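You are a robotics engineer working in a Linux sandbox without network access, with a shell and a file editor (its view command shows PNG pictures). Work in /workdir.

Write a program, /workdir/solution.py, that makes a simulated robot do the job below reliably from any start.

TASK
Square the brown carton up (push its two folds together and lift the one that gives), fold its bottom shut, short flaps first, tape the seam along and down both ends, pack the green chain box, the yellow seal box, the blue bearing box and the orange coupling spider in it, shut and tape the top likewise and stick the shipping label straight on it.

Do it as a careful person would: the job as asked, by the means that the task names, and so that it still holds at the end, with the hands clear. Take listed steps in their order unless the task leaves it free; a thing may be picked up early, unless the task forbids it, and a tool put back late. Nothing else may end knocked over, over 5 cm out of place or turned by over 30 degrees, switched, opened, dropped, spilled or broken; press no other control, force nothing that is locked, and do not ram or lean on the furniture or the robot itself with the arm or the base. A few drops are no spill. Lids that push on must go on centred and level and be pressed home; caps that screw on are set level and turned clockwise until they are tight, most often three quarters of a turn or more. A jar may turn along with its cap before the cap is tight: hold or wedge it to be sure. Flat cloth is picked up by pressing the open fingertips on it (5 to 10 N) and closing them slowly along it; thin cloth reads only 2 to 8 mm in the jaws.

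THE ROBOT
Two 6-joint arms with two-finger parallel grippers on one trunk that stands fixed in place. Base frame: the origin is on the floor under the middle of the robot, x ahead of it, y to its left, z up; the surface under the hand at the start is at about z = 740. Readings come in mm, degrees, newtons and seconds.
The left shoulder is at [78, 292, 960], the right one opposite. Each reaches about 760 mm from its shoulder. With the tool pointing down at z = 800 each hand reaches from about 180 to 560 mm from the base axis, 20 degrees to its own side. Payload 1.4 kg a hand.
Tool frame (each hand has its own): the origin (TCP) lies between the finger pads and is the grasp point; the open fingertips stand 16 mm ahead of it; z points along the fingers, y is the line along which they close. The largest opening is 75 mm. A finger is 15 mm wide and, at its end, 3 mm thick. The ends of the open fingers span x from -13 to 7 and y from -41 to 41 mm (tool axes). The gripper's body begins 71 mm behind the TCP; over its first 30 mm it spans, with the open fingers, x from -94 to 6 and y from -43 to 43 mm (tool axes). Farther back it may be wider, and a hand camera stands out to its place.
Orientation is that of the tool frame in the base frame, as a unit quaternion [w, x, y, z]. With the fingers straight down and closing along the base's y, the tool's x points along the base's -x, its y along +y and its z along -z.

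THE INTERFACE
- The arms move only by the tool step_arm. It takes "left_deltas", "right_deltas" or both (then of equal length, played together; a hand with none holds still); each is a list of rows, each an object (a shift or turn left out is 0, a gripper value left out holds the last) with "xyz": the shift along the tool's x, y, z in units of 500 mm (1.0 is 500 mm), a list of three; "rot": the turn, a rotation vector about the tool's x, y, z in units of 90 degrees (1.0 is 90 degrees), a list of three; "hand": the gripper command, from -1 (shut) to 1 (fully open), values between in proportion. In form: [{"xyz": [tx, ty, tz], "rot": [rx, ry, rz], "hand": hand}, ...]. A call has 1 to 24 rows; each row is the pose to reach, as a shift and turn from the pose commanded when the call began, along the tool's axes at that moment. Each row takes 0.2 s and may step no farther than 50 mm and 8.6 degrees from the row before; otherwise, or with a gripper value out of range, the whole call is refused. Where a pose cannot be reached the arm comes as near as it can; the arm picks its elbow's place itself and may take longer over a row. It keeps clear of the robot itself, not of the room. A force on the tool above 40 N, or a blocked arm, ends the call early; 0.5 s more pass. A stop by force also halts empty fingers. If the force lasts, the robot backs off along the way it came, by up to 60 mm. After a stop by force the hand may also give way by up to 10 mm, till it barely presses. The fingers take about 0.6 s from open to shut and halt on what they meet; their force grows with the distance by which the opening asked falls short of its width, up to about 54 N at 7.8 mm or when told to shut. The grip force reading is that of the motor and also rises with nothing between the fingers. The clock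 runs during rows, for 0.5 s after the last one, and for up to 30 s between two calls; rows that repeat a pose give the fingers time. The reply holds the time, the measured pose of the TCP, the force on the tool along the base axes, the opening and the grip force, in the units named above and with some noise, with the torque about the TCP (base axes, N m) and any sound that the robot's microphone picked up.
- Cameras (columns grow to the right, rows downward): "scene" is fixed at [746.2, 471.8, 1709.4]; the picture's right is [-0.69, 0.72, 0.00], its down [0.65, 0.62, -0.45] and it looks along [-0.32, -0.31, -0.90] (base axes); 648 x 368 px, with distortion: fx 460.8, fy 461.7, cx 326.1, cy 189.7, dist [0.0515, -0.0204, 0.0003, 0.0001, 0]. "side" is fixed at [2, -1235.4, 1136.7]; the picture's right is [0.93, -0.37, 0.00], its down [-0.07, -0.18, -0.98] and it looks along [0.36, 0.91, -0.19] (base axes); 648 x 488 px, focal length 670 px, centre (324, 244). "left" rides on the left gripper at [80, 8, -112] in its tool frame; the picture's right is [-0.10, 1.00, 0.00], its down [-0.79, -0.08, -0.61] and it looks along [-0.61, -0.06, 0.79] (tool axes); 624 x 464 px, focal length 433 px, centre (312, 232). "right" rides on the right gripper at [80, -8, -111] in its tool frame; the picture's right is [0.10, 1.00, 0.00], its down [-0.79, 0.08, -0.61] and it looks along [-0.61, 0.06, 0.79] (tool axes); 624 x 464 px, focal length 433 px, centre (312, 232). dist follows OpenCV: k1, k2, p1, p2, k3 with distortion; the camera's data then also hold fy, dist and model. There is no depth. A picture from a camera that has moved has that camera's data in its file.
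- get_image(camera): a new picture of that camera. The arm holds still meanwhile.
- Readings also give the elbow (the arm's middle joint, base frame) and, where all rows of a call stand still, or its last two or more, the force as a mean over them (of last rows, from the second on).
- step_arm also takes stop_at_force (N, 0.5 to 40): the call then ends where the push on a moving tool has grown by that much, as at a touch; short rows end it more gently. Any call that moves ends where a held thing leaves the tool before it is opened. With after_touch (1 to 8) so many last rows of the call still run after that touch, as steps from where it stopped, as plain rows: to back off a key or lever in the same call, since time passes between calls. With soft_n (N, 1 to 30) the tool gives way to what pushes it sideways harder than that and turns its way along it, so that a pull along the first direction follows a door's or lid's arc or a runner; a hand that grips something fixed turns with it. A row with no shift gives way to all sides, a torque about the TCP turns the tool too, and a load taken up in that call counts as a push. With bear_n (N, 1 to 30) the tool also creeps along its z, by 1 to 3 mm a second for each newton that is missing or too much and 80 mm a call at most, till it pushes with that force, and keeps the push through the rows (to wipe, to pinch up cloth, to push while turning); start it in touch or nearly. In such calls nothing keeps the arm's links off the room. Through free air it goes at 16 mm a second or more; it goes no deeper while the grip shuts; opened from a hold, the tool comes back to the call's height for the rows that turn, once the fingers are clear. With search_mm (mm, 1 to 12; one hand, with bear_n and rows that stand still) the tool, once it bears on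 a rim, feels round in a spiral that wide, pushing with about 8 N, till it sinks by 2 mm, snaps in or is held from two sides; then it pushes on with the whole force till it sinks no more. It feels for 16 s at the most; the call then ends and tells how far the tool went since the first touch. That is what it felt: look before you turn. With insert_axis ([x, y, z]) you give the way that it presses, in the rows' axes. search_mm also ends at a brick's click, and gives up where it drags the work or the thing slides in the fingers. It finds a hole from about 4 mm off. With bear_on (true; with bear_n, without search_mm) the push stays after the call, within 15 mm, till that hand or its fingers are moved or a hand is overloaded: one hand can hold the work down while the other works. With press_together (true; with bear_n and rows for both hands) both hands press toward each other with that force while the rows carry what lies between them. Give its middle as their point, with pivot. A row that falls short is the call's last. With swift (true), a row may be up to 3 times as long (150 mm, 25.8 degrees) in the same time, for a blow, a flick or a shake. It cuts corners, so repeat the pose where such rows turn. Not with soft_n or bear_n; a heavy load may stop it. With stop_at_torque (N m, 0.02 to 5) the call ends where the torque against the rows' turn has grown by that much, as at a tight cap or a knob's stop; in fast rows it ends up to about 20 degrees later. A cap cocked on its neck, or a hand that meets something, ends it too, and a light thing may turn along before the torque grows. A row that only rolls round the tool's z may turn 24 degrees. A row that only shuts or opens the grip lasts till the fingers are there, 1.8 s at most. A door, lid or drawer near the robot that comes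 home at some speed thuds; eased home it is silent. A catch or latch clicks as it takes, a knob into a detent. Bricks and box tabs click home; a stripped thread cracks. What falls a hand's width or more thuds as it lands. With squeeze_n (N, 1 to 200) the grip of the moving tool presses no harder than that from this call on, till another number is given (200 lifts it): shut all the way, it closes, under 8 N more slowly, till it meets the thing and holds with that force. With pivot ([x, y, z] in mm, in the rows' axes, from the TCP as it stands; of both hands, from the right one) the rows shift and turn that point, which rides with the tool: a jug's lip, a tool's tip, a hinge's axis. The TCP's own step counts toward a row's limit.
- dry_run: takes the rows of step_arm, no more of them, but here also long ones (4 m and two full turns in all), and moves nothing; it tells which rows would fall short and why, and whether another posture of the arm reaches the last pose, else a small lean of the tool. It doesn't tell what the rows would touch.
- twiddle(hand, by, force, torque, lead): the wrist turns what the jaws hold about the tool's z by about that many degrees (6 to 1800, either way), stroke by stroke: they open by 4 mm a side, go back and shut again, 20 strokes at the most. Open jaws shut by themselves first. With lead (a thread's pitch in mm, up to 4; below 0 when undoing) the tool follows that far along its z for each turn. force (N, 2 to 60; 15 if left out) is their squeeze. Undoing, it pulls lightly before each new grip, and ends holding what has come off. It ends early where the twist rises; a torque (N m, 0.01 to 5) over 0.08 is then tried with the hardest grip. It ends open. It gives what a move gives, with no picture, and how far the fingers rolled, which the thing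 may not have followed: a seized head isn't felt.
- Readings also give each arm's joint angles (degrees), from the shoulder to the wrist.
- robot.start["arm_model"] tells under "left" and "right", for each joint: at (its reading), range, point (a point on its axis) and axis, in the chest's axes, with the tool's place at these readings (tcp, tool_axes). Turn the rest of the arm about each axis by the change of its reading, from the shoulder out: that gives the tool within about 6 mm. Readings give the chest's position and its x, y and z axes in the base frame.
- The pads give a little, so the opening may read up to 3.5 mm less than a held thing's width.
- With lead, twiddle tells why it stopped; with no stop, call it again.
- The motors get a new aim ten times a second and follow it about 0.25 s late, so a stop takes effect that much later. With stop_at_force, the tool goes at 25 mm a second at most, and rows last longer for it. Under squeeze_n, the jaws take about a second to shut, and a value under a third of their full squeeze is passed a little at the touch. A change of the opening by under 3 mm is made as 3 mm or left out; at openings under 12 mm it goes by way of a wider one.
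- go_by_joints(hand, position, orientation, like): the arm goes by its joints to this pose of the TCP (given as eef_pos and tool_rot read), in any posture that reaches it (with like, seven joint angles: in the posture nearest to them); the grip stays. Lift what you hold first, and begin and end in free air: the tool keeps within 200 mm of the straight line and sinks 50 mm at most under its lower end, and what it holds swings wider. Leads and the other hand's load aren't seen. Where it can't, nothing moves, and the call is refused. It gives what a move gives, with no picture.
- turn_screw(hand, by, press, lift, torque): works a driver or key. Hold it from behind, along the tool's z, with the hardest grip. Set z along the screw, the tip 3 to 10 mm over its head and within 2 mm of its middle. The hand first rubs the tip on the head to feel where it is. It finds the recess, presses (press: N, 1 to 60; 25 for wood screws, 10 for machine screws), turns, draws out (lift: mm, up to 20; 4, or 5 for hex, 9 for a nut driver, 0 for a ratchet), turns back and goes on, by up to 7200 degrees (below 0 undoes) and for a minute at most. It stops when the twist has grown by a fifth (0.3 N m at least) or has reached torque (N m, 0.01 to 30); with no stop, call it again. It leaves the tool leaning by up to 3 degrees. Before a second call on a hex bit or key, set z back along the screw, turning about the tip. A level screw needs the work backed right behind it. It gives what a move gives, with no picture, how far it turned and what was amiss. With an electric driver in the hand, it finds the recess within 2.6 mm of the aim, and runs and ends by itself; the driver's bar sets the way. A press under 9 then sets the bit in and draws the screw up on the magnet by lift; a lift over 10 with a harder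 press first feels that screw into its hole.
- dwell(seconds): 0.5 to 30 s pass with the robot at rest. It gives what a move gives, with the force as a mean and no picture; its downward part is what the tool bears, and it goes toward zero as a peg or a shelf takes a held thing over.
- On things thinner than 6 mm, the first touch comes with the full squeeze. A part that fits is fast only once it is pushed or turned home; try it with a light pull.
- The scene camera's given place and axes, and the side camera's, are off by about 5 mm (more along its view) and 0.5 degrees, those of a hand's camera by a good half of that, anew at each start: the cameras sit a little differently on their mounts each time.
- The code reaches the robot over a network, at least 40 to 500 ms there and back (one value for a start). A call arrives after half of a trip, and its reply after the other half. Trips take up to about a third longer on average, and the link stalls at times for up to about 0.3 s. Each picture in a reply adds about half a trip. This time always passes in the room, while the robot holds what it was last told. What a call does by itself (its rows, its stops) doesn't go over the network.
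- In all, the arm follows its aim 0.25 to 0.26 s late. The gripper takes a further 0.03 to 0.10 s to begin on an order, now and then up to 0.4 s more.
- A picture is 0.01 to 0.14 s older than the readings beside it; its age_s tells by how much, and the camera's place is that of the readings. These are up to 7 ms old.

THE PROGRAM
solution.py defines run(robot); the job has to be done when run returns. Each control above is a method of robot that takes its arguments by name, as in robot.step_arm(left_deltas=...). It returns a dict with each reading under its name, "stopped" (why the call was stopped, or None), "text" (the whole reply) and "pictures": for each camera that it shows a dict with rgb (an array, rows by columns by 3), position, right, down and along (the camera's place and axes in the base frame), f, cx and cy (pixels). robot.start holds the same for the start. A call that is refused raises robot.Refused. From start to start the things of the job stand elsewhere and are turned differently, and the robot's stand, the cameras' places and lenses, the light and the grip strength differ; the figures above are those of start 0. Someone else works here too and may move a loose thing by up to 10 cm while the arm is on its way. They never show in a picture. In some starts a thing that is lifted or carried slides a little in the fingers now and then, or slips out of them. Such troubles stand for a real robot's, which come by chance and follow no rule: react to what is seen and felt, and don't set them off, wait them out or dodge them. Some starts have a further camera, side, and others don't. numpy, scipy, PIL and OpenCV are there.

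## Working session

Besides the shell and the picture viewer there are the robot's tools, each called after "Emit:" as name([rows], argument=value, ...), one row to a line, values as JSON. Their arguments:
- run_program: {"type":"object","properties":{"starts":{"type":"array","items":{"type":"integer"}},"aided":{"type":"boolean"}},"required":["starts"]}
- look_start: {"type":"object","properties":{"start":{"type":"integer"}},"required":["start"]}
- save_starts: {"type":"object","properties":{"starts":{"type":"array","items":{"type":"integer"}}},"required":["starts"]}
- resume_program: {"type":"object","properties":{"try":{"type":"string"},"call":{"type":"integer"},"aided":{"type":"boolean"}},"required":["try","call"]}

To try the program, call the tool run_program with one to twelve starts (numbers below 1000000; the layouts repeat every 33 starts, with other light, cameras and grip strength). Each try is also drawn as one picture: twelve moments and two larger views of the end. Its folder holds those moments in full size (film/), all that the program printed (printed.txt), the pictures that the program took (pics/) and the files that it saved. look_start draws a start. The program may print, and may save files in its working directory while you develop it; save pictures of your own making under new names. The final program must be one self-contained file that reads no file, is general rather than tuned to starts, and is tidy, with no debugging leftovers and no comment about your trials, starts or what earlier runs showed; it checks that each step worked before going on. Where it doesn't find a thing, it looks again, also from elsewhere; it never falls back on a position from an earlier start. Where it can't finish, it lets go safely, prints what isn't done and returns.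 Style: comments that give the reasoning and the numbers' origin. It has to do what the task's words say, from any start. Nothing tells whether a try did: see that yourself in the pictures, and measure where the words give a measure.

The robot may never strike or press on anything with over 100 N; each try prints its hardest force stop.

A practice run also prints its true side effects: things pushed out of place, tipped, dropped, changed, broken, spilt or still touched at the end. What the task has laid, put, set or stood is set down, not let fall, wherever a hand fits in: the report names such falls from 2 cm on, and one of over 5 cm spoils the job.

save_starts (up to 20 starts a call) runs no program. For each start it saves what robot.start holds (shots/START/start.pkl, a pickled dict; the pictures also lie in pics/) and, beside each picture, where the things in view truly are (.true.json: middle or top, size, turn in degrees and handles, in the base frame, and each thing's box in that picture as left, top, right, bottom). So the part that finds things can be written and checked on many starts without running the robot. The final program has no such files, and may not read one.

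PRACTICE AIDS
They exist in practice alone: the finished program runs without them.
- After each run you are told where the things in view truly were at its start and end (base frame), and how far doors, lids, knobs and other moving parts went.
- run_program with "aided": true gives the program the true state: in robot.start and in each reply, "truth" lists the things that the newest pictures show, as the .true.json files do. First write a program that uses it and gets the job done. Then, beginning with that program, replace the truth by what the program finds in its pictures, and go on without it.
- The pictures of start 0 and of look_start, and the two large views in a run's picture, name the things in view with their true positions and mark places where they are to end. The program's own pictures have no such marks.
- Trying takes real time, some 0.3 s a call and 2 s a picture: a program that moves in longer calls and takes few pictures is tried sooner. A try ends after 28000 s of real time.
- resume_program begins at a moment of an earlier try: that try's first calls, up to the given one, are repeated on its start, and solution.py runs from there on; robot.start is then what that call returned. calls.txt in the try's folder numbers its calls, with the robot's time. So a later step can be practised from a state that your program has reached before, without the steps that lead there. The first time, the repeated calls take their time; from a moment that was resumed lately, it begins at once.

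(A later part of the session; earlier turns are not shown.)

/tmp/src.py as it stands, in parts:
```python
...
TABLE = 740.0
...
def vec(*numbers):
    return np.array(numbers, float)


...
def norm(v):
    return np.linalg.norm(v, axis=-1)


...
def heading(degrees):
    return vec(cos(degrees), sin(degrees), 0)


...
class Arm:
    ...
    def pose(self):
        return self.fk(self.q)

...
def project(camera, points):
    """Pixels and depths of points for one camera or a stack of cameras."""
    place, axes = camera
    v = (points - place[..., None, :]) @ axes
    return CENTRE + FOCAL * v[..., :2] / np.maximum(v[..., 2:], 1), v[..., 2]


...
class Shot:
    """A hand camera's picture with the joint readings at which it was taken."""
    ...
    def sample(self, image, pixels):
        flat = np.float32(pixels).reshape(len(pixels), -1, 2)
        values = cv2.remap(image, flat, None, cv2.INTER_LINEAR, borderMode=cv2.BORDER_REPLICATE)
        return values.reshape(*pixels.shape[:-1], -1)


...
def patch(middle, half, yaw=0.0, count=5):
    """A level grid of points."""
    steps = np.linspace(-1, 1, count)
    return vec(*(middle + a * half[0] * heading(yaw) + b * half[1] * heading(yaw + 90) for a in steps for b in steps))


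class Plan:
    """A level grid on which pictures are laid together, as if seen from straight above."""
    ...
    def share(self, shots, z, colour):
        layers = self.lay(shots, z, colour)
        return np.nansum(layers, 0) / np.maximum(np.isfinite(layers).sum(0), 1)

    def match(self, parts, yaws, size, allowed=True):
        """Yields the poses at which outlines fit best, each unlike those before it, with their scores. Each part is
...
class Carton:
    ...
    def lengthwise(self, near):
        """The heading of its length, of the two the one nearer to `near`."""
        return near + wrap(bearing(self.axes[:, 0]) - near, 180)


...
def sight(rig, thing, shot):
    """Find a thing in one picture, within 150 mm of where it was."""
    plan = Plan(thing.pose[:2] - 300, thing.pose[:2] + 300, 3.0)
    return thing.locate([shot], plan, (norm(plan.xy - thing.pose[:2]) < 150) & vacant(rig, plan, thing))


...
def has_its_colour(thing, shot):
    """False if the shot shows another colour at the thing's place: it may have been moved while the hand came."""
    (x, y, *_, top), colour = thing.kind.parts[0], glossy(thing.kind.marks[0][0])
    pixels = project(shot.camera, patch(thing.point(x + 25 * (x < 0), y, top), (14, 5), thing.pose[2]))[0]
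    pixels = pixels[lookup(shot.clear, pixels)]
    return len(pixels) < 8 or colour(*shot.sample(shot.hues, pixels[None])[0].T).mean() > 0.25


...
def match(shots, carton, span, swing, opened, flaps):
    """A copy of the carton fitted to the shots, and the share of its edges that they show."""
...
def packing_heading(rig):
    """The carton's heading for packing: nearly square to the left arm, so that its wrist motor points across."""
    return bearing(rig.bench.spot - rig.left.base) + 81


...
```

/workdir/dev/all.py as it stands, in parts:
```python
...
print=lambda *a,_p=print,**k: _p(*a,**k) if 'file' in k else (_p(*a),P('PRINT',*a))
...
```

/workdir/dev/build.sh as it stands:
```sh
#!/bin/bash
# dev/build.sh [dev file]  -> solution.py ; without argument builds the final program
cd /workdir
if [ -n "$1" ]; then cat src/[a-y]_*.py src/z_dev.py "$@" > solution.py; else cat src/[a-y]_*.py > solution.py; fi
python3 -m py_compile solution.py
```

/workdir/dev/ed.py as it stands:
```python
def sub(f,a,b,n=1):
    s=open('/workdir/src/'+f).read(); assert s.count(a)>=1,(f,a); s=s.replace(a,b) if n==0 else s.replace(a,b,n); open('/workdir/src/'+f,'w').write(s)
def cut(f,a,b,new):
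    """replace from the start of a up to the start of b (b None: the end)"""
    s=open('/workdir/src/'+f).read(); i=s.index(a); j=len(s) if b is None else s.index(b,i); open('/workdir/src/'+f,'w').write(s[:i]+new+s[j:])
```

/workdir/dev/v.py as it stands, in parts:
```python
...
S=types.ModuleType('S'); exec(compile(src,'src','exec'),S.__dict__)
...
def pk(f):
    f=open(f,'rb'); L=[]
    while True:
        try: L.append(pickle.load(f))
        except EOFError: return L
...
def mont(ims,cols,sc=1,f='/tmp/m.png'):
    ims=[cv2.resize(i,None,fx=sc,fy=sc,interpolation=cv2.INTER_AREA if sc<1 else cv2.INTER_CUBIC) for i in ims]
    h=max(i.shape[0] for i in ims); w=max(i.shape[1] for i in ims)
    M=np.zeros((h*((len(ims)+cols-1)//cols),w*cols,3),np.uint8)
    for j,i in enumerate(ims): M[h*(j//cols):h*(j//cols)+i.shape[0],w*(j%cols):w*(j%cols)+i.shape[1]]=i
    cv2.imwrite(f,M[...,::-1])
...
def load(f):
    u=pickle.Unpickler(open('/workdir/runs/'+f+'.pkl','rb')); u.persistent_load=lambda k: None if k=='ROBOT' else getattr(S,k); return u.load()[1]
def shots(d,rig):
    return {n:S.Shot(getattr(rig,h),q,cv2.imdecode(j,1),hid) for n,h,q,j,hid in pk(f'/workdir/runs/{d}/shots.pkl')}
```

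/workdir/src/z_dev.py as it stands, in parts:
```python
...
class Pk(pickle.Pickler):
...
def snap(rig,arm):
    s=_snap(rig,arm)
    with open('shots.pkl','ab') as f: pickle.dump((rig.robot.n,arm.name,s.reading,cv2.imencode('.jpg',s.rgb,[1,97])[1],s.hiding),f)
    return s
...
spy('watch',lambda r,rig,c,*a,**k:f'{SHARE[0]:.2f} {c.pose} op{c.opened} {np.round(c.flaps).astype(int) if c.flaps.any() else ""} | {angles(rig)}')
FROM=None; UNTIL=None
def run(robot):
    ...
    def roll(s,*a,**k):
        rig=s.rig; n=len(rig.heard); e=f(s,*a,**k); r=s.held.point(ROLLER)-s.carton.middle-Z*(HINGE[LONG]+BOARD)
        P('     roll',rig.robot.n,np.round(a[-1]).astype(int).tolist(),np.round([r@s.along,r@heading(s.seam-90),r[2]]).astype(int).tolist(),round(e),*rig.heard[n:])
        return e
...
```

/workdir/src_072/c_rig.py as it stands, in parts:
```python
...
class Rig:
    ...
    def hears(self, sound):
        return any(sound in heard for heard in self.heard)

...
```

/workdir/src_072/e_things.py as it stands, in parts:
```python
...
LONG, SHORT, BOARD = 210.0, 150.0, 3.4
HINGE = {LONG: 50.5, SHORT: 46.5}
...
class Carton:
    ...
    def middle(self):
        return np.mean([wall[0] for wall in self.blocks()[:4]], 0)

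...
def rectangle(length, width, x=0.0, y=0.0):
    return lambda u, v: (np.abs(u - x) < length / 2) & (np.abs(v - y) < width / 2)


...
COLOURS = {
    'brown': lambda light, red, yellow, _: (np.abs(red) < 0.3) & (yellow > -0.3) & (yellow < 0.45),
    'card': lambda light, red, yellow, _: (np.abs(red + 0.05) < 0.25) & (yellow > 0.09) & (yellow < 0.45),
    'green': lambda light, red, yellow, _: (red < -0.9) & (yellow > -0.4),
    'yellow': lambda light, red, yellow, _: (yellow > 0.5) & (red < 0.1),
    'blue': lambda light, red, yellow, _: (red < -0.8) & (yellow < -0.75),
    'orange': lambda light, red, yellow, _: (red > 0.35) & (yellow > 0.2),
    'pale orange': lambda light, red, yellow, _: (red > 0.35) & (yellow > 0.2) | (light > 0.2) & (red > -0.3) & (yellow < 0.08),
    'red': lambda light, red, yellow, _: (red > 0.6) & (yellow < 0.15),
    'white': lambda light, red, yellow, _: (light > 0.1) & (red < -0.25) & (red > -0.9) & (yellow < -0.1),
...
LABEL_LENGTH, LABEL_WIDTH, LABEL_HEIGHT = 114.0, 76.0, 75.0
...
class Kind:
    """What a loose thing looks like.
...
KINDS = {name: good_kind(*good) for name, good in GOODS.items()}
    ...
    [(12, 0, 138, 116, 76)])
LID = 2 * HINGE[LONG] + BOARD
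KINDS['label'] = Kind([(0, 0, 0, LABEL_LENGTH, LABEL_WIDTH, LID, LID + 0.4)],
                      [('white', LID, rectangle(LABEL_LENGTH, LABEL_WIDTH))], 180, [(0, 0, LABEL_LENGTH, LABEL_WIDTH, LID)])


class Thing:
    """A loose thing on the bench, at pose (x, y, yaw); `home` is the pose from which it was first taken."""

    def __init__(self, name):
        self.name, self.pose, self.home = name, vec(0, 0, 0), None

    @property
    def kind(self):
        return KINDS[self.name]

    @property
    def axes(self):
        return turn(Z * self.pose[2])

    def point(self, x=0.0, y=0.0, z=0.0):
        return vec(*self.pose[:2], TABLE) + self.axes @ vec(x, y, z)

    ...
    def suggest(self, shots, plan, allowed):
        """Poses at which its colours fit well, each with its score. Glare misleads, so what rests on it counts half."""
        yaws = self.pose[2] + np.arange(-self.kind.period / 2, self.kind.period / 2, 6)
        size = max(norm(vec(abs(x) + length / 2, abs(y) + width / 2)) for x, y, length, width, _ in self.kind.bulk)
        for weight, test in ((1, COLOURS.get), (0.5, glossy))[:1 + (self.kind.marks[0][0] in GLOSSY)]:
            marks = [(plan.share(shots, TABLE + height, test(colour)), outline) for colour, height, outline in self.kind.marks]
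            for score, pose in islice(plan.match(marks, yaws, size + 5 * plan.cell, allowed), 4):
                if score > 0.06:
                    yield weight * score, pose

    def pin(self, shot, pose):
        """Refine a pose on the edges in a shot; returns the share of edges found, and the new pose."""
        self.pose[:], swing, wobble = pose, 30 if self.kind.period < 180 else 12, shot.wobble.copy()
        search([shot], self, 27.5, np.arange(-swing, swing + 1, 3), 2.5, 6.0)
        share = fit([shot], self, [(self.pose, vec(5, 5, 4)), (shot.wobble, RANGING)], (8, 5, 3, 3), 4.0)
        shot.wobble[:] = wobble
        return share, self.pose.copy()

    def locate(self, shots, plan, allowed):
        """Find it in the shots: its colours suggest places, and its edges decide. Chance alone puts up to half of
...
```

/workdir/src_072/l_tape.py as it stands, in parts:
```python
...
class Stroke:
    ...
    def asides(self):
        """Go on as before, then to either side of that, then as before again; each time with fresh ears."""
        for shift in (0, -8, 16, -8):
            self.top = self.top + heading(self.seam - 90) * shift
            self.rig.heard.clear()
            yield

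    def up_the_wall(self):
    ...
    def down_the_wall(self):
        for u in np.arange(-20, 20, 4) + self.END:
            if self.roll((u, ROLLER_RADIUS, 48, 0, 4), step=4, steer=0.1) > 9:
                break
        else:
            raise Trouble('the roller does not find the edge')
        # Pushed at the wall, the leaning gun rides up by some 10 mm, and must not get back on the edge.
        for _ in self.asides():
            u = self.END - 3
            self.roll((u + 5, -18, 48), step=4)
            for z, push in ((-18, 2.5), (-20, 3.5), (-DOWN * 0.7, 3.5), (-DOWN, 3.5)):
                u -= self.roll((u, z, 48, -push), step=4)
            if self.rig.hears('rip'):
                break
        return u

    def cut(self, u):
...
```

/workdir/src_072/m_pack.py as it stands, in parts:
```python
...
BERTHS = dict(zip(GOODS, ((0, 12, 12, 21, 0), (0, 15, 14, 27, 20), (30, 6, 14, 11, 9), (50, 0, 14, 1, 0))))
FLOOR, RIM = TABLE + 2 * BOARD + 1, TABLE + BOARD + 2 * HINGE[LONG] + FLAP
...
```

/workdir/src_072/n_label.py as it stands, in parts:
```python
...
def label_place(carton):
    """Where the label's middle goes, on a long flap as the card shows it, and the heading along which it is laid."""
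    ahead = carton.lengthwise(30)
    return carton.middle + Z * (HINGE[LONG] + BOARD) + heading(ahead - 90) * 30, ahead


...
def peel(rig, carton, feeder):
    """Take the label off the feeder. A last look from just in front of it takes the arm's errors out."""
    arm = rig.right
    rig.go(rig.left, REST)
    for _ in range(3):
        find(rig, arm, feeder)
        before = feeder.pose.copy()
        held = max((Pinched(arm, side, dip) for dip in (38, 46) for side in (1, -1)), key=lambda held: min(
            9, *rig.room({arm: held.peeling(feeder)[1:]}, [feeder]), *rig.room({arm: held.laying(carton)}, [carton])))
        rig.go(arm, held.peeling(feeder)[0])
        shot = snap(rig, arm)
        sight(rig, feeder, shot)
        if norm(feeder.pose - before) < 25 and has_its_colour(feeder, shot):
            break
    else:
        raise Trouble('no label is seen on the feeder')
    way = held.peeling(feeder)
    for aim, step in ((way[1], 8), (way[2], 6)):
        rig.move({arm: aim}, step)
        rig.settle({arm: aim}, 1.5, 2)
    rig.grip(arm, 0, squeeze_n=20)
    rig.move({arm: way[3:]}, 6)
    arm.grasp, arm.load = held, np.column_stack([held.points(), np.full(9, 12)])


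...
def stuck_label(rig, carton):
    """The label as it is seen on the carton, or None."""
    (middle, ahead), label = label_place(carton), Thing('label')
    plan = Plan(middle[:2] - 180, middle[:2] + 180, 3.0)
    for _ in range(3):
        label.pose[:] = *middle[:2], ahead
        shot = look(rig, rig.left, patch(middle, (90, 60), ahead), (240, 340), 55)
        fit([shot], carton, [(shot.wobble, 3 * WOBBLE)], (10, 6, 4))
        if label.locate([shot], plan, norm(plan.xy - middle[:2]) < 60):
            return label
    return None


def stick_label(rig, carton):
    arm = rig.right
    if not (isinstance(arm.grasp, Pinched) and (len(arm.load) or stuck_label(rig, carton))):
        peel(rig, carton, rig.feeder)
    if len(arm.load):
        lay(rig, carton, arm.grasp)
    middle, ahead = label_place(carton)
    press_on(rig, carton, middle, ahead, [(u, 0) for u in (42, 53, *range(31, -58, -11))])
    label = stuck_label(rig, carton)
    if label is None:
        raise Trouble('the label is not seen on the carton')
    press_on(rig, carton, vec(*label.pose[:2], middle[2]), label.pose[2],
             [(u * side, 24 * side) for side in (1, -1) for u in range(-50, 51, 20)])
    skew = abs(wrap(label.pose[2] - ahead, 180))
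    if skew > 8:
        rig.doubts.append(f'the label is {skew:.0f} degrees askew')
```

```bash
cd /workdir && cat src/m_pack.py; grep "look_in" runs/073_start*/log.txt | awk -F: '{k=$1; $1=""; a[k]=$0} END{for(k in a) print k,a[k]}' | cut -c1-150; grep -A16 "## 10" runs/073_start49/log.txt | cut -c1-150 | tail -3;  grep "look_in" runs/073_start49/log.txt
```

```text
# ------------------------------------------------------------------- packing

# The hand, 190 mm long and 125 wide, fits into the carton only at its middle, and its wrist motor clears the flaps
# only while the fingers are rolled away from the robot. So the first good is pushed aside, and the others are
# stacked beside it, out of the short flaps' sweep. Each berth is the height of what the good lies on, the hand's
# lean and roll, the fingertips' place along the carton, and how far from its middle the good is held.
BERTHS = dict(zip(GOODS, ((0, 12, 12, 21, 0), (0, 15, 14, 27, 20), (30, 6, 14, 11, 9), (50, 0, 14, 1, 0))))
FLOOR, RIM = TABLE + 2 * BOARD + 1, TABLE + BOARD + 2 * HINGE[LONG] + FLAP


def packing_heading(rig):
    """The carton's heading for packing: nearly square to the left arm, so that its wrist motor points across."""
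    return bearing(rig.bench.spot - rig.left.base) + 81


def in_carton(rig, carton, ahead, outward, z, lean, roll, opening=None):
    towards = carton.lengthwise(packing_heading(rig))
    tip = vec(*carton.pose[:2], z) + heading(towards) * ahead + heading(towards - 90) * outward
    return at_tip(tip, tool(towards, lean, -roll), opening)


def packing_grasps(good):
    """Grasps that leave a good nearly level in its berth, the best first."""
    _, lean, _, _, ahead = BERTHS[good.name]
    return good_grasps(good, [lean + more for more in (0, -5, 5, -10, 10, -15, -20)], [0], ahead)


def look_in(rig, carton, wanted=None):
    """Measure the open carton from above. Returns for each good whose colour shows in it how far outward it reaches.
    For a good that is `wanted` it looks up to three times, as a wall or gloss can hide it."""
    towards, shots, found = carton.lengthwise(packing_heading(rig)), [], {}
    while not shots or wanted and wanted.name not in found and len(shots) < 3:
        shot = look(rig, rig.left, patch(carton.middle + Z * 80, (LONG / 2, SHORT / 2), towards, 3), (230, 320),
                    66 if shots else 77, unlike=shots)
        shots.append(shot)
        share, seen = match([shot], carton, 24, 9, 0, upper_flaps(carton, 1.5, 1.5))
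        if share > 0.5:
            vars(carton).update(vars(seen))
        else:
            watch(rig, carton, flaps=upper_flaps(carton, 3, 3))
            rig.go(rig.right, REST)
        plan = Plan(carton.pose[:2] - 130, carton.pose[:2] + 130, 3.0)
        ahead, inward = np.moveaxis((plan.xy - carton.pose[:2]) @ turn(Z * towards)[:2, :2], -1, 0)
        for name, (colour, _, _, height) in GOODS.items():
            test = COLOURS['pale ' * (colour == 'orange' and wanted is not None and wanted.name == name) + colour]
            cells = plan.share([shot], FLOOR + BERTHS[name][0] + height, test) * rectangle(LONG - 10, SHORT - 10)(ahead, inward) > 0
            # 40 cells are a quarter of the smallest good.
            if cells.sum() > 40:
                found[name] = np.percentile(-inward[cells], 95)
    return found


def stow(rig, carton, good):
    """Lower the held good into its berth. Rolled with the hand, it comes down on its edge."""
    arm, (base, lean, roll, ahead, _) = rig.left, BERTHS[good.name]
    _, _, width, height = GOODS[good.name]
    rest = FLOOR + base + (height - 12) * cos(roll) + width / 2 * sin(roll)
    above, low, at = (in_carton(rig, carton, ahead, 70 * sin(roll), z, lean, roll) for z in (RIM + 50, rest + 15, rest - 2))
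    rig.go(arm, above)
    rig.settle({arm: above}, 2.0, 2)
    rig.move({arm: low}, 12)
    rig.settle({arm: low}, 2.0, 2)
    rig.move({arm: at}, 4, hold=1)
    rig.release(arm)
    rig.grip(arm, good.kind.width + 10, squeeze_n=200)
    rig.move({arm: [Aim(at.p - at.R[:, 2] * 16, at.R), in_carton(rig, carton, ahead, 70 * sin(roll), rest + 40, lean, roll), above]}, 12)


def push_aside(rig, carton, good):
    """Push the first good against the near wall with the shut fingertips."""
    arm, (_, lean, _, ahead, _) = rig.left, BERTHS[good.name]
    way = [in_carton(rig, carton, ahead, outward, z, lean, roll, 0) for outward, z, roll in (
        (30, RIM + 30, 20), (35, FLOOR + 60, 22), (57, FLOOR + 36, 26), (57, FLOOR + 14, 26), (18, FLOOR + 14, 15),
        (-21, FLOOR + 14, 4), (-8, FLOOR + 20, 6), (10, FLOOR + 60, 12), (15, RIM + 30, 14))]
    rig.go(arm, way[0])
    rig.move({arm: way[1:3]}, 12)
    rig.settle({arm: way[2]}, 2.0, 2)
    rig.move({arm: way[3:6]}, 7, hold=2)
    rig.move({arm: way[6:]}, 12)


def carry_in(rig, carton, good):
    """Bring a good from the bench into the carton, by way of another place if it cannot be gripped as its berth needs."""
    arm, keep_off = rig.left, [Box(carton.middle, (190, 190, 100))]
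    for _ in range(8):
        grasps = [grasp for grasp in packing_grasps(good) if ease(rig, arm, good, good.pose[None], grasp)[0] > 6]
        try:
            if not grasps:
                set_aside(rig, arm, good, good_grasps(good), keep_off, packing_grasps(good)[:6], packing_grasps(good))
            elif pick(rig, arm, good, grasps[0]):
                return stow(rig, carton, good)
        except Slipped:
            rig.shift({arm: Z * max(40, RIM + 40 - arm.tip[2])}, 12)
            if norm(good.pose[:2] - carton.pose[:2]) < 110 and good.name in look_in(rig, carton, good):
                return None
            find(rig, arm, good)
    raise Trouble(f'the {good.name} could not be packed')


def pack(rig, carton):
    turn_to(rig, carton, packing_heading(rig))
    rig.go(rig.right, REST)
    look_in(rig, carton)
    for good in [thing for thing in rig.things if thing.name in GOODS]:
        carry_in(rig, carton, good)
        rig.things.remove(good)
        found = look_in(rig, carton, good)
        if good.name not in found:
            rig.doubts.append(f'the {good.name} in the carton')
        for _ in range(3):
            if good.name == next(iter(BERTHS)) and found.get(good.name, 0) > -12:
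                push_aside(rig, carton, good)
                found = {good.name: -50, **look_in(rig, carton)}
runs/073_start37/log.txt     look_in 459 {'gree'  -21, 'yell'  40, 'blue'  47, 'oran'  28}
runs/073_start44/log.txt     look_in 511 {'gree'  -20, 'yell'  42, 'blue'  45, 'oran'  36}
runs/073_start35/log.txt     look_in 471 {'gree'  -21, 'yell'  40, 'blue'  43, 'oran'  34}
runs/073_start42/log.txt     look_in 559 {'gree'  -18, 'yell'  40, 'blue'  43, 'oran'  38}
runs/073_start50/log.txt     look_in 493 {'gree'  -18, 'yell'  43, 'blue'  45, 'oran'  38}
runs/073_start49/log.txt     look_in 531 {'gree'  -19, 'yell'  41, 'blue'  43}
runs/073_start40/log.txt     look_in 505 {'gree'  -16, 'yell'  39, 'blue'  43, 'oran'  36}
runs/073_start48/log.txt     look_in 486 {'gree'  -19, 'yell'  39, 'blue'  41, 'oran'  34}
runs/073_start47/log.txt     look_in 566 {'gree'  -22, 'yell'  41, 'blue'  43, 'oran'  36}
runs/073_start46/log.txt     look_in 528 {'gree'  -15, 'yell'  44, 'blue'  49, 'oran'  36}
   line_up True 1.00 [ 0.5 -1.3 -0.3]
   pick 498 blue b True g55
   look_in 509 {'gree': -18, 'yell': 43, 'blue': 44}
   look_in 435 {}
   look_in 456 {'gree': 40}
   look_in 463 {'gree': -1}
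   look_in 470 {'gree': -19}
   look_in 487 {'gree': -19, 'yell': 43}
   look_in 509 {'gree': -18, 'yell': 43, 'blue': 44}
   look_in 531 {'gree': -19, 'yell': 41, 'blue': 43}
```

```bash
cd /workdir && cat > /tmp/a.py <<'E'
import sys; sys.path.insert(0,'dev')
from v import *
d='073_start49'; rig=load(d+'/k11'); ims=[]
for n,h,q,j,hid in pk(f'runs/{d}/shots.pkl'):
    if 525<=n<=531:
        s=S.Shot(getattr(rig,h),q,cv2.imdecode(j,1),hid); ims.append(s.rgb.copy())
        c=rig.carton; p=S.vec(*c.pose[:2],815)+S.heading(c.lengthwise(S.packing_heading(rig))-90)*14
        uv=S.project(s.camera,S.patch(p,(8,8),0,3))[0]; print(n,np.round(np.median(s.sample(s.hues,uv[None])[0],0),2).tolist())
        for u,v in uv: cv2.circle(ims[-1],(int(u),int(v)),1,(0,0,255))
mont(ims,3,0.7)
E
python3 /tmp/a.py
```

```text
527 [0.3199999928474426, -0.4300000071525574, 0.10000000149011612, 0.5699999928474426]
529 [0.3199999928474426, -0.47999998927116394, 0.15000000596046448, 0.3799999952316284]
531 [0.3700000047683716, -0.5600000023841858, -0.009999999776482582, 0.5600000023841858]
```

View /tmp/m.png

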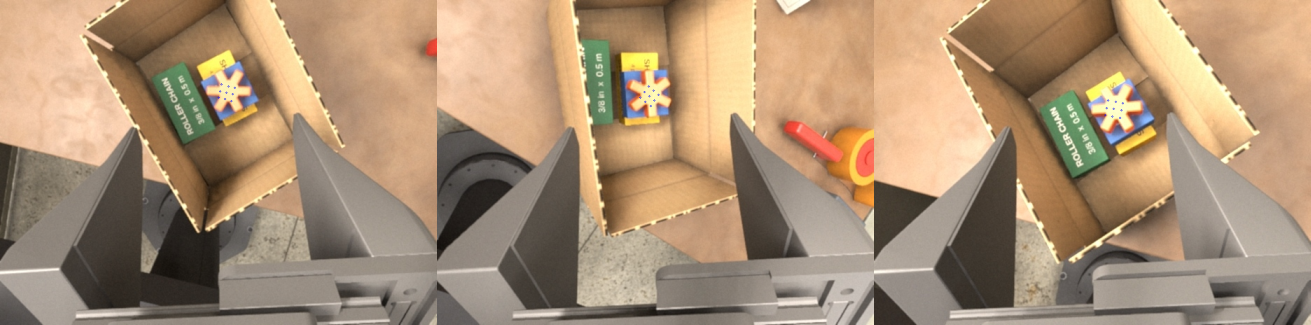

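```bash
cd /workdir && python3 - <<'E'
import sys; sys.path.insert(0,'dev')
from ed import *
sub('e_things.py','''    """A loose thing on the bench, at pose (x, y, yaw); `home` is the pose from which it was first taken."""

    def __init__(self, name):
        self.name, self.pose, self.home = name, vec(0, 0, 0), None
''','''    """A loose thing at pose (x, y, yaw) on a level `ground`; `home` is the pose from which it was first taken."""

    ground = TABLE

    def __init__(self, name):
        self.name, self.pose, self.home = name, vec(0, 0, 0), None
''')
sub('e_things.py','return vec(*self.pose[:2], TABLE) + self.axes @ vec(x, y, z)','return vec(*self.pose[:2], self.ground) + self.axes @ vec(x, y, z)')
sub('e_things.py','plan.share(shots, TABLE + height, test(colour))','plan.share(shots, self.ground + height, test(colour))')
E
cat > /tmp/a.py <<'E'
import sys; sys.path.insert(0,'dev')
from v import *
import re
def one(d):
    try: rig=load(d+'/k11')
    except Exception: return ''
    ns=[int(l.split()[1]) for l in open(f'runs/{d}/log.txt') if 'look_in' in l]; c=rig.carton; out=[d]
    for n,h,q,j,hid in pk(f'runs/{d}/shots.pkl'):
        if n in ns[-2:]:
            s=S.Shot(getattr(rig,h),q,cv2.imdecode(j,1),hid); t=S.Thing('orange coupling spider'); t.ground=S.FLOOR+50
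            plan=S.Plan(c.pose[:2]-130,c.pose[:2]+130,3.0); al=S.norm(plan.xy-c.pose[:2])<60
            best=max([0]+[0.3*sc+t.pin(s,po)[0] for sc,po in list(t.suggest([s],plan,al))])
            out.append(f'{n} {best:.2f}')
    return ' '.join(out)
from multiprocessing import Pool
for r in Pool(3).map(one,[os.path.basename(d) for d in sorted(glob.glob('runs/07[23]_*'))]): print(r)
E
python3 /tmp/a.py
```

```text
072_start12 530 0.56 547 0.96
072_start18 502 0.53 520 0.95
072_start20 472 0.52 495 1.00
072_start21 459 0.63 476 0.84
072_start24 486 0.62 508 0.78
072_start27 552 0.63 571 0.97
072_start29 496 0.50 532 0.94
072_start3 520 0.56 541 1.02
072_start5 455 0.57 473 0.94
072_start8 514 0.65 532 0.96
073_start35 448 0.49 471 0.94
073_start37 439 0.60 459 0.93
073_start40 484 0.58 505 0.96
073_start42 539 0.60 559 0.81
073_start44 488 0.54 511 0.81
073_start46 512 0.61 528 0.81
073_start47 546 0.60 566 0.83
073_start48 468 0.59 486 0.85
073_start49 509 0.59 531 1.00
073_start50 473 0.52 493 0.93
```

```bash
cd /workdir && cat > /tmp/a.py <<'E'
import sys; sys.path.insert(0,'dev')
from v import *
import re
def one(d):
    try: rig=load(d+'/k17')
    except Exception: return ''
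    L=[re.match(r'   sight (\d+) label  (\w+) \S+ \[(.*?)\]',l) for l in open(f'runs/{d}/log.txt')]; L=[m for m in L if m]
    out=[d]; f=rig.feeder
    for n,h,q,j,hid in pk(f'runs/{d}/shots.pkl'):
        if n==int(L[1][1]):
            s=S.Shot(getattr(rig,h),q,cv2.imdecode(j,1),hid); p0=np.array(list(map(float,L[0][3].split())))
            sh,p=f.pin(s,p0); out.append(f'{sh:.2f} {p-p0} {S.has_its_colour(f,s)} old {L[1][2]} {np.array(list(map(float,L[1][3].split())))-p0} moved: '+' '.join('%.2f'%f.pin(s,p0+dd)[0] for dd in ((50,0,0),(-50,0,0),(0,50,0),(0,-50,0))))
    return ' '.join(out)
from multiprocessing import Pool
for r in Pool(3).map(one,[os.path.basename(d) for d in sorted(glob.glob('runs/07[23]_*'))]): print(r)
E
python3 /tmp/a.py
```

```text
072_start12 0.84 [ 2.3 -4.  -0.7] True old True [ 2.3 -4.2 -0.7] moved: 0.40 0.46 0.49 0.43
072_start18 0.82 [3.7 3.4 0.8] True old True [3.8 3.6 0.9] moved: 0.41 0.57 0.40 0.51
072_start20 0.71 [0.2 4.  2.1] True old True [0.3 3.7 2. ] moved: 0.42 0.36 0.55 0.39
072_start21 0.83 [ 0.6 -0.3 -0.4] True old True [ 0.8 -0.3 -0.4] moved: 0.38 0.32 0.70 0.39
072_start24 0.81 [ 4.1 -1.5  0.4] True old True [ 4.3 -1.4  0.5] moved: 0.47 0.58 0.40 0.51
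072_start27 0.82 [ 4.3  0.9 -0.9] True old True [ 4.3  0.9 -0.9] moved: 0.35 0.37 0.57 0.33
072_start29 0.79 [-0.3  3.7  0.1] True old True [-1.9  0.9 -0.6] moved: 0.38 0.57 0.35 0.39
072_start3 0.80 [ 3.9 -2.4 -0.1] True old True [ 4.  -2.4 -0.1] moved: 0.43 0.65 0.56 0.48
072_start5 0.76 [-5.2  4.1  0.1] True old False [0. 0. 0.] moved: 0.38 0.42 0.44 0.44
072_start8 0.76 [ 1.5 -7.4 -0.1] True old True [ 1.2 -7.3  0.2] moved: 0.39 0.67 0.60 0.44
073_start35 0.82 [1.3 3.5 0.5] True old True [1.4 3.6 0.5] moved: 0.63 0.51 0.41 0.54
073_start37 0.79 [-3.7 -1.1 -2. ] True old True [-3.5 -1.  -1.9] moved: 0.38 0.51 0.41 0.72
073_start40 0.81 [-6.6 -3.3  0.2] True old True [-6.5 -3.3  0.1] moved: 0.39 0.58 0.52 0.39
073_start42 0.73 [-0.9  1.9 -0.1] True old False [0. 0. 0.] moved: 0.36 0.49 0.38 0.53
073_start44 0.68 [-1.1 -1.9 -0.1] True old True [-4.4 -3.4 -0.7] moved: 0.45 0.58 0.41 0.67
073_start46 0.78 [-1.7  3.   0.3] True old True [-1.5  3.1  0.3] moved: 0.43 0.61 0.47 0.57
073_start47 0.71 [-3.1 -3.5 -2.8] True old True [-3.1 -3.4 -2.7] moved: 0.40 0.50 0.44 0.53
073_start48 0.81 [2.6 3.4 1.2] True old True [  22.9  -15.4 -179.8] moved: 0.63 0.56 0.43 0.65
073_start49 0.83 [-6.   4.8 -0.3] True old True [-4.4  3.4  1. ] moved: 0.52 0.53 0.80 0.39
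073_start50 0.80 [ 2.4 -3.  -0.3] True old True [ 2.5 -3.  -0.2] moved: 0.49 0.69 0.54 0.43
```

```bash
cd /workdir && python3 - <<'E'
import sys; sys.path.insert(0,'dev')
from ed import *
sub('n_label.py','''        shot = snap(rig, arm)
        sight(rig, feeder, shot)
        if norm(feeder.pose - before) < 25 and has_its_colour(feeder, shot):
            break
''','''        shot = snap(rig, arm)
        if feeder.pin(shot, before)[0] > 0.55 and norm(feeder.pose - before) < 18 and has_its_colour(feeder, shot):
            break
''')
sub('e_things.py','''    ground = TABLE

    def __init__(self, name):
        self.name, self.pose, self.home = name, vec(0, 0, 0), None
''','''    def __init__(self, name, ground=TABLE):
        self.name, self.ground, self.pose, self.home = name, ground, vec(0, 0, 0), None
''')
sub('e_things.py','''LID = 2 * HINGE[LONG] + BOARD
KINDS['label'] = Kind([(0, 0, 0, LABEL_LENGTH, LABEL_WIDTH, LID, LID + 0.4)],
                      [('white', LID, rectangle(LABEL_LENGTH, LABEL_WIDTH))], 180, [(0, 0, LABEL_LENGTH, LABEL_WIDTH, LID)])
''','''KINDS['label'] = Kind([(0, 0, 0, LABEL_LENGTH, LABEL_WIDTH, 0, 0.4)], [('white', 0, rectangle(LABEL_LENGTH, LABEL_WIDTH))],
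                      180, [(0, 0, LABEL_LENGTH, LABEL_WIDTH, 0.4)])
''')
sub('n_label.py','''    (middle, ahead), label = label_place(carton), Thing('label')
    plan = Plan(middle[:2] - 180, middle[:2] + 180, 3.0)
''','''    middle, ahead = label_place(carton)
    label, plan = Thing('label', middle[2] - BOARD / 2), Plan(middle[:2] - 180, middle[:2] + 180, 3.0)
''')
sub('e_things.py','''    'pale orange': lambda light, red, yellow, _: (red > 0.35) & (yellow > 0.2) | (light > 0.2) & (red > -0.3) & (yellow < 0.08),
''','')
sub('m_pack.py','''            test = COLOURS['pale ' * (colour == 'orange' and wanted is not None and wanted.name == name) + colour]
            cells = plan.share([shot], FLOOR + BERTHS[name][0] + height, test) * rectangle(LONG - 10, SHORT - 10)(ahead, inward) > 0
            # 40 cells are a quarter of the smallest good.
            if cells.sum() > 40:
                found[name] = np.percentile(-inward[cells], 95)
''','''            good = Thing(name, FLOOR + BERTHS[name][0])
            cells = plan.share([shot], good.ground + height, COLOURS[colour]) * rectangle(LONG - 10, SHORT - 10)(ahead, inward) > 0
            # 40 cells are a quarter of the smallest good. One whose colour is washed out is known by its outline.
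            if cells.sum() > 40:
                found[name] = np.percentile(-inward[cells], 95)
            elif wanted and wanted.name == name and good.locate([shot], plan, np.hypot(ahead, inward) < 60):
                found[name] = SHORT / 4
''')
sub('m_pack.py','Returns for each good whose colour shows in it how far','Returns for each good that shows in it how far')
sub('c_rig.py','''        return any(sound in heard for heard in self.heard)''','''        return sum(heard.count(sound) for heard in self.heard)''')
sub('l_tape.py','''        """Go on as before, then to either side of that, then as before again; each time with fresh ears."""
        for shift in (0, -8, 16, -8):
            self.top = self.top + heading(self.seam - 90) * shift
            self.rig.heard.clear()
            yield
''','''        """Go on as before, then to either side of that, then as before again; and listen from now on."""
        self.rig.heard.clear()
        for shift in (0, -8, 16, -8):
            self.top = self.top + heading(self.seam - 90) * shift
            yield
''')
sub('l_tape.py','''                u -= self.roll((u, z, 48, -push), step=4)
            if self.rig.hears('rip'):
                break
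''','''                u -= self.roll((u, z, 48, -push), step=4)
            # There is a rip for every 20 mm that are laid.
            if self.rig.hears('rip') > 1:
                break
''')
sub('z_dev.py','FROM=None; UNTIL=None','FROM=None; UNTIL=None; Thing.ground=TABLE')
E
grep -n "LID" src/*.py; grep MARK runs/073_start47/log.txt | sed -n 9p;  grep MARK runs/073_start48/log.txt | tail -2; grep MARK runs/073_start46/log.txt | grep k15; echo "FROM='073_start47/k8'; UNTIL=9" > /tmp/f.py; dev/build.sh dev/all.py /tmp/f.py
```

```text
MARK k8 282 t=562 real=951
MARK k17 675 t=1420 real=2924
MARK crash 770 t=1604 real=3188
MARK k15 622 t=1268 real=2467
```

```bash
cd /workdir && cat > /tmp/f.py <<'E'
_run0=run
def run(robot):
    global FROM,UNTIL
    t=robot.start['time_s']
    FROM,UNTIL=('073_start47/k8',9) if t<700 else ('073_start48/k17',None)
    _run0(robot)
E
dev/build.sh dev/all.py /tmp/f.py
```

```text
(no output)
```

Emit:
resume_program(try="073_start47", call=282)

```text
start 47: the program ran to its end; ended at 766 s after 87 calls; force stops 0; side effects: none; picture: runs/074_start47/film.png
truly, at the start (base frame, mm): brown carton middle [383.0, 74.0, 742.0], turned -96.0 degrees; green chain box middle [461.0, 294.0, 752.0], turned 130.0 degrees; brown carton inside top [339.0, 79.0, 818.0], turned -96.0 degrees; yellow seal box middle [358.0, 343.0, 755.0], turned 77.0 degrees; blue bearing box middle [296.0, 240.0, 750.0], turned -126.0 degrees; orange coupling spider middle [626.0, 272.0, 749.0], turned 144.0 degrees; shipping label middle [546.0, -427.0, 815.0], turned -88.0 degrees; brown carton back bottom flap middle [278.0, -65.0, 751.0], turned to 0.0 degrees (shut 90.0, open 0.0); brown carton right bottom flap middle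 [278.0, -95.0, 744.0], turned to -0.0 degrees (shut 90.0, open 0.0); brown carton back wall middle [366.0, -75.0, 751.0], turned to 178.0 degrees (shut 90.0, open 0.0); brown carton right wall middle [363.0, -105.0, 744.0], turned to 2.0 degrees (shut 90.0, open 0.0); brown carton front bottom flap middle [295.0, 84.0, 742.0], turned to 0.0 degrees (shut 90.0, open 0.0); brown carton left bottom flap middle [302.0, 114.0, 748.0], turned to 0.0 degrees (shut 90.0, open 0.0); brown carton left wall middle [386.0, 104.0, 748.0], turned to 2.0 degrees (shut 90.0, open 0.0); brown carton back top flap middle [454.0, -85.0, 751.0], turned to 0.0 degrees (shut 90.0, open 0.0); brown carton right top flap middle [447.0, -114.0, 744.0], turned to -0.0 degrees (shut 90.0, open 0.0)
truly, at the end (base frame, mm): brown carton middle [401.0, -52.0, 866.0], turned -20.0 degrees; green chain box middle [522.0, 422.0, 752.0], turned -74.0 degrees; brown carton inside top [428.0, 20.0, 911.0], turned -20.0 degrees; yellow seal box middle [400.0, 407.0, 755.0], turned -14.0 degrees; blue bearing box middle [296.0, 405.0, 750.0], turned -134.0 degrees; orange coupling spider middle [505.0, 509.0, 749.0], turned -164.0 degrees; shipping label middle [546.0, -427.0, 815.0], turned -88.0 degrees
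truly, parts that move: brown carton back bottom flap turns from 90 (shut) to 0 (open) degrees: 0 at the start, 0 to 90.3 on the way, 90.3 at the end; brown carton right bottom flap turns from 90 (shut) to 0 (open) degrees: -0 at the start, -0 to 160.2 on the way, 90.1 at the end; brown carton back wall turns from 90 (shut) to 0 (open) degrees: 178 at the start, 45 to 178 on the way, 91 at the end; brown carton right wall turns from 90 (shut) to 0 (open) degrees: 2 at the start, 2 to 135 on the way, 89 at the end; brown carton front bottom flap turns from 90 (shut) to 0 (open) degrees: 0 at the start, -0.2 to 90.3 on the way, 90.3 at the end; brown carton left bottom flap turns from 90 (shut) to 0 (open) degrees: 0 at the start, 0 to 159.6 on the way, 90.1 at the end; brown carton left wall turns from 90 (shut) to 0 (open) degrees: 2 at the start, 2 to 135 on the way, 89 at the end; brown carton back top flap turns from 90 (shut) to 0 (open) degrees: 0 at the start, -5.1 to 3.3 on the way, -0.3 at the end
```

Emit:
resume_program(try="073_start48", call=675)

```text
start 48: the program ran to its end; ended at 1674 s after 94 calls; force stops 0; side effects: none; picture: runs/075_start48/film.png
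truly, at the start (base frame, mm): brown carton middle [465.0, 120.0, 742.0], turned -90.0 degrees; green chain box middle [552.0, 482.0, 752.0], turned -63.0 degrees; brown carton inside top [420.0, 120.0, 818.0], turned -90.0 degrees; yellow seal box middle [413.0, 514.0, 755.0], turned 1.0 degrees; blue bearing box middle [391.0, 333.0, 750.0], turned -109.0 degrees; orange coupling spider middle [615.0, 246.0, 749.0], turned 126.0 degrees; shipping label middle [545.0, -370.0, 815.0], turned -90.0 degrees; brown carton back bottom flap middle [376.0, -30.0, 751.0], turned to 0.0 degrees (shut 90.0, open 0.0); brown carton right bottom flap middle [380.0, -60.0, 744.0], turned to -0.0 degrees (shut 90.0, open 0.0); brown carton left bottom flap middle [380.0, 150.0, 748.0], turned to 0.0 degrees (shut 90.0, open 0.0); brown carton front bottom flap middle [376.0, 120.0, 742.0], turned to 0.0 degrees (shut 90.0, open 0.0); brown carton back wall middle [465.0, -30.0, 751.0], turned to 178.0 degrees (shut 90.0, open 0.0); brown carton right wall middle [465.0, -60.0, 744.0], turned to 2.0 degrees (shut 90.0, open 0.0); brown carton left wall middle [465.0, 150.0, 748.0], turned to 2.0 degrees (shut 90.0, open 0.0); brown carton back top flap middle [554.0, -30.0, 751.0], turned to 0.0 degrees (shut 90.0, open 0.0); brown carton left top flap middle [550.0, 150.0, 748.0], turned to 0.0 degrees (shut 90.0, open 0.0)
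truly, at the end (base frame, mm): brown carton middle [383.0, 78.0, 792.0], turned 36.0 degrees; green chain box middle [439.0, -29.0, 759.0], turned -144.0 degrees; brown carton inside top [428.0, 15.0, 748.0], turned 36.0 degrees; yellow seal box middle [414.0, 26.0, 762.0], turned 33.0 degrees; blue bearing box middle [419.0, 29.0, 787.0], turned 124.0 degrees; orange coupling spider middle [418.0, 27.0, 806.0], turned -24.0 degrees; shipping label middle [443.0, -10.0, 845.0], turned -54.0 degrees
truly, parts that move: brown carton back bottom flap turns from 90 (shut) to 0 (open) degrees: 0 at the start, 0 to 90.3 on the way, 90 at the end; brown carton right bottom flap turns from 90 (shut) to 0 (open) degrees: -0 at the start, -0 to 158.6 on the way, 89.7 at the end; brown carton left bottom flap turns from 90 (shut) to 0 (open) degrees: 0 at the start, 0 to 156.7 on the way, 89.7 at the end; brown carton front bottom flap turns from 90 (shut) to 0 (open) degrees: 0 at the start, -0.3 to 90.3 on the way, 90 at the end; brown carton back wall turns from 90 (shut) to 0 (open) degrees: 178 at the start, 45 to 178 on the way, 91.2 at the end; brown carton right wall turns from 90 (shut) to 0 (open) degrees: 2 at the start, 2 to 135 on the way, 88.8 at the end; brown carton left wall turns from 90 (shut) to 0 (open) degrees: 2 at the start, 2 to 135 on the way, 88.8 at the end; brown carton back top flap turns from 90 (shut) to 0 (open) degrees: 0 at the start, -2.7 to 90.3 on the way, 90.3 at the end
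```

```bash
cd /workdir && cut -c1-260 runs/074_start47/log.txt; cut -c1-200 runs/075_start48/log.txt
```

```text
## 8 tape the bottom seam
   sight 285 tape g True 0.59 [ 378.7 -340.9   39.5] 
   line_up True 0.88 [ 1.8 -1.4  0.5]
   pick 293 tape g True g22
   measure 302 True 0.61 [-6.7 -3.7  3.5 -1.8  2.7 -0.6]
   stroke 343 -132/-4/-52 -123/-4/-52* -123/-2/-24** -114/0/-1 -103/-5/19 -90/-11/1* -97/-8/0 -102/-4/1 -82/-2/1* -54/-2/0* -17/-3/1*
          12/-3/1* 39/-6/1** 67/-5/2** 92/-7/2* 115/-14/-19 123/-4/-27 109/-6/-20 108/-2/-23* 107/-2/-36 107/-2/-52 120/-13/-23 108/-17/-20 107/-10/-24 107/-9/-35* 107/-11/-52* 108/-9/-53 110/-9/-53S 148/-12/-34 159/-9/56
   put 351 [ 375. -345.   70.]
   watch 355 0.67 [430.1  17.1  68.7] op[89.6] [90 87 90 86 -1  0  1  1] | 
   bare_stretches 361 []
MARK k9 362 t=752 real=1517
DONE [] 0 
## 17 stick the label on
   sight 678 label  True 0.45 [ 545.9 -370.6    0.2] 
   pinched 690 None 0.63 [12.5 -3.   0.6 58. ] 
   stuck_label 711 0.63 [445.5  -7.8  36.7] (array([448.9,  -5.6, 846.1]), 36.28924355954817) 
MARK k18 722 t=1571 real=2669
## 18 put the tape gun back
   sight 725 tape g True 0.61 [ 368.2 -342.7  -69.1] 
   sight 727 tape g True 0.62 [ 366.1 -343.5  -69.9] 
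   line_up True 0.86 [-0.   1.5  0.2]
   pick 734 tape g True g22
   put 741 [ 520.5 -207.9    1.9]
   sight 743 tape g True 0.49 [ 528.8 -204.  -169.6] 
   sight 745 tape g True 0.50 [ 531.2 -206.9    1.3] 
   pick 745 tape g False g75
   sight 747 tape g True 0.57 [ 526.4 -203.3    1.6] 
   line_up True 0.87 [ 1.6 -3.3 -0.1]
   pick 754 tape g True g22
   put 760 [ 530. -210.   10.]
   sight 762 tape g True 0.47 [ 533.4 -206.9    9.9] 
MARK k19 763 t=1665 real=2816
DONE [] 0 
```

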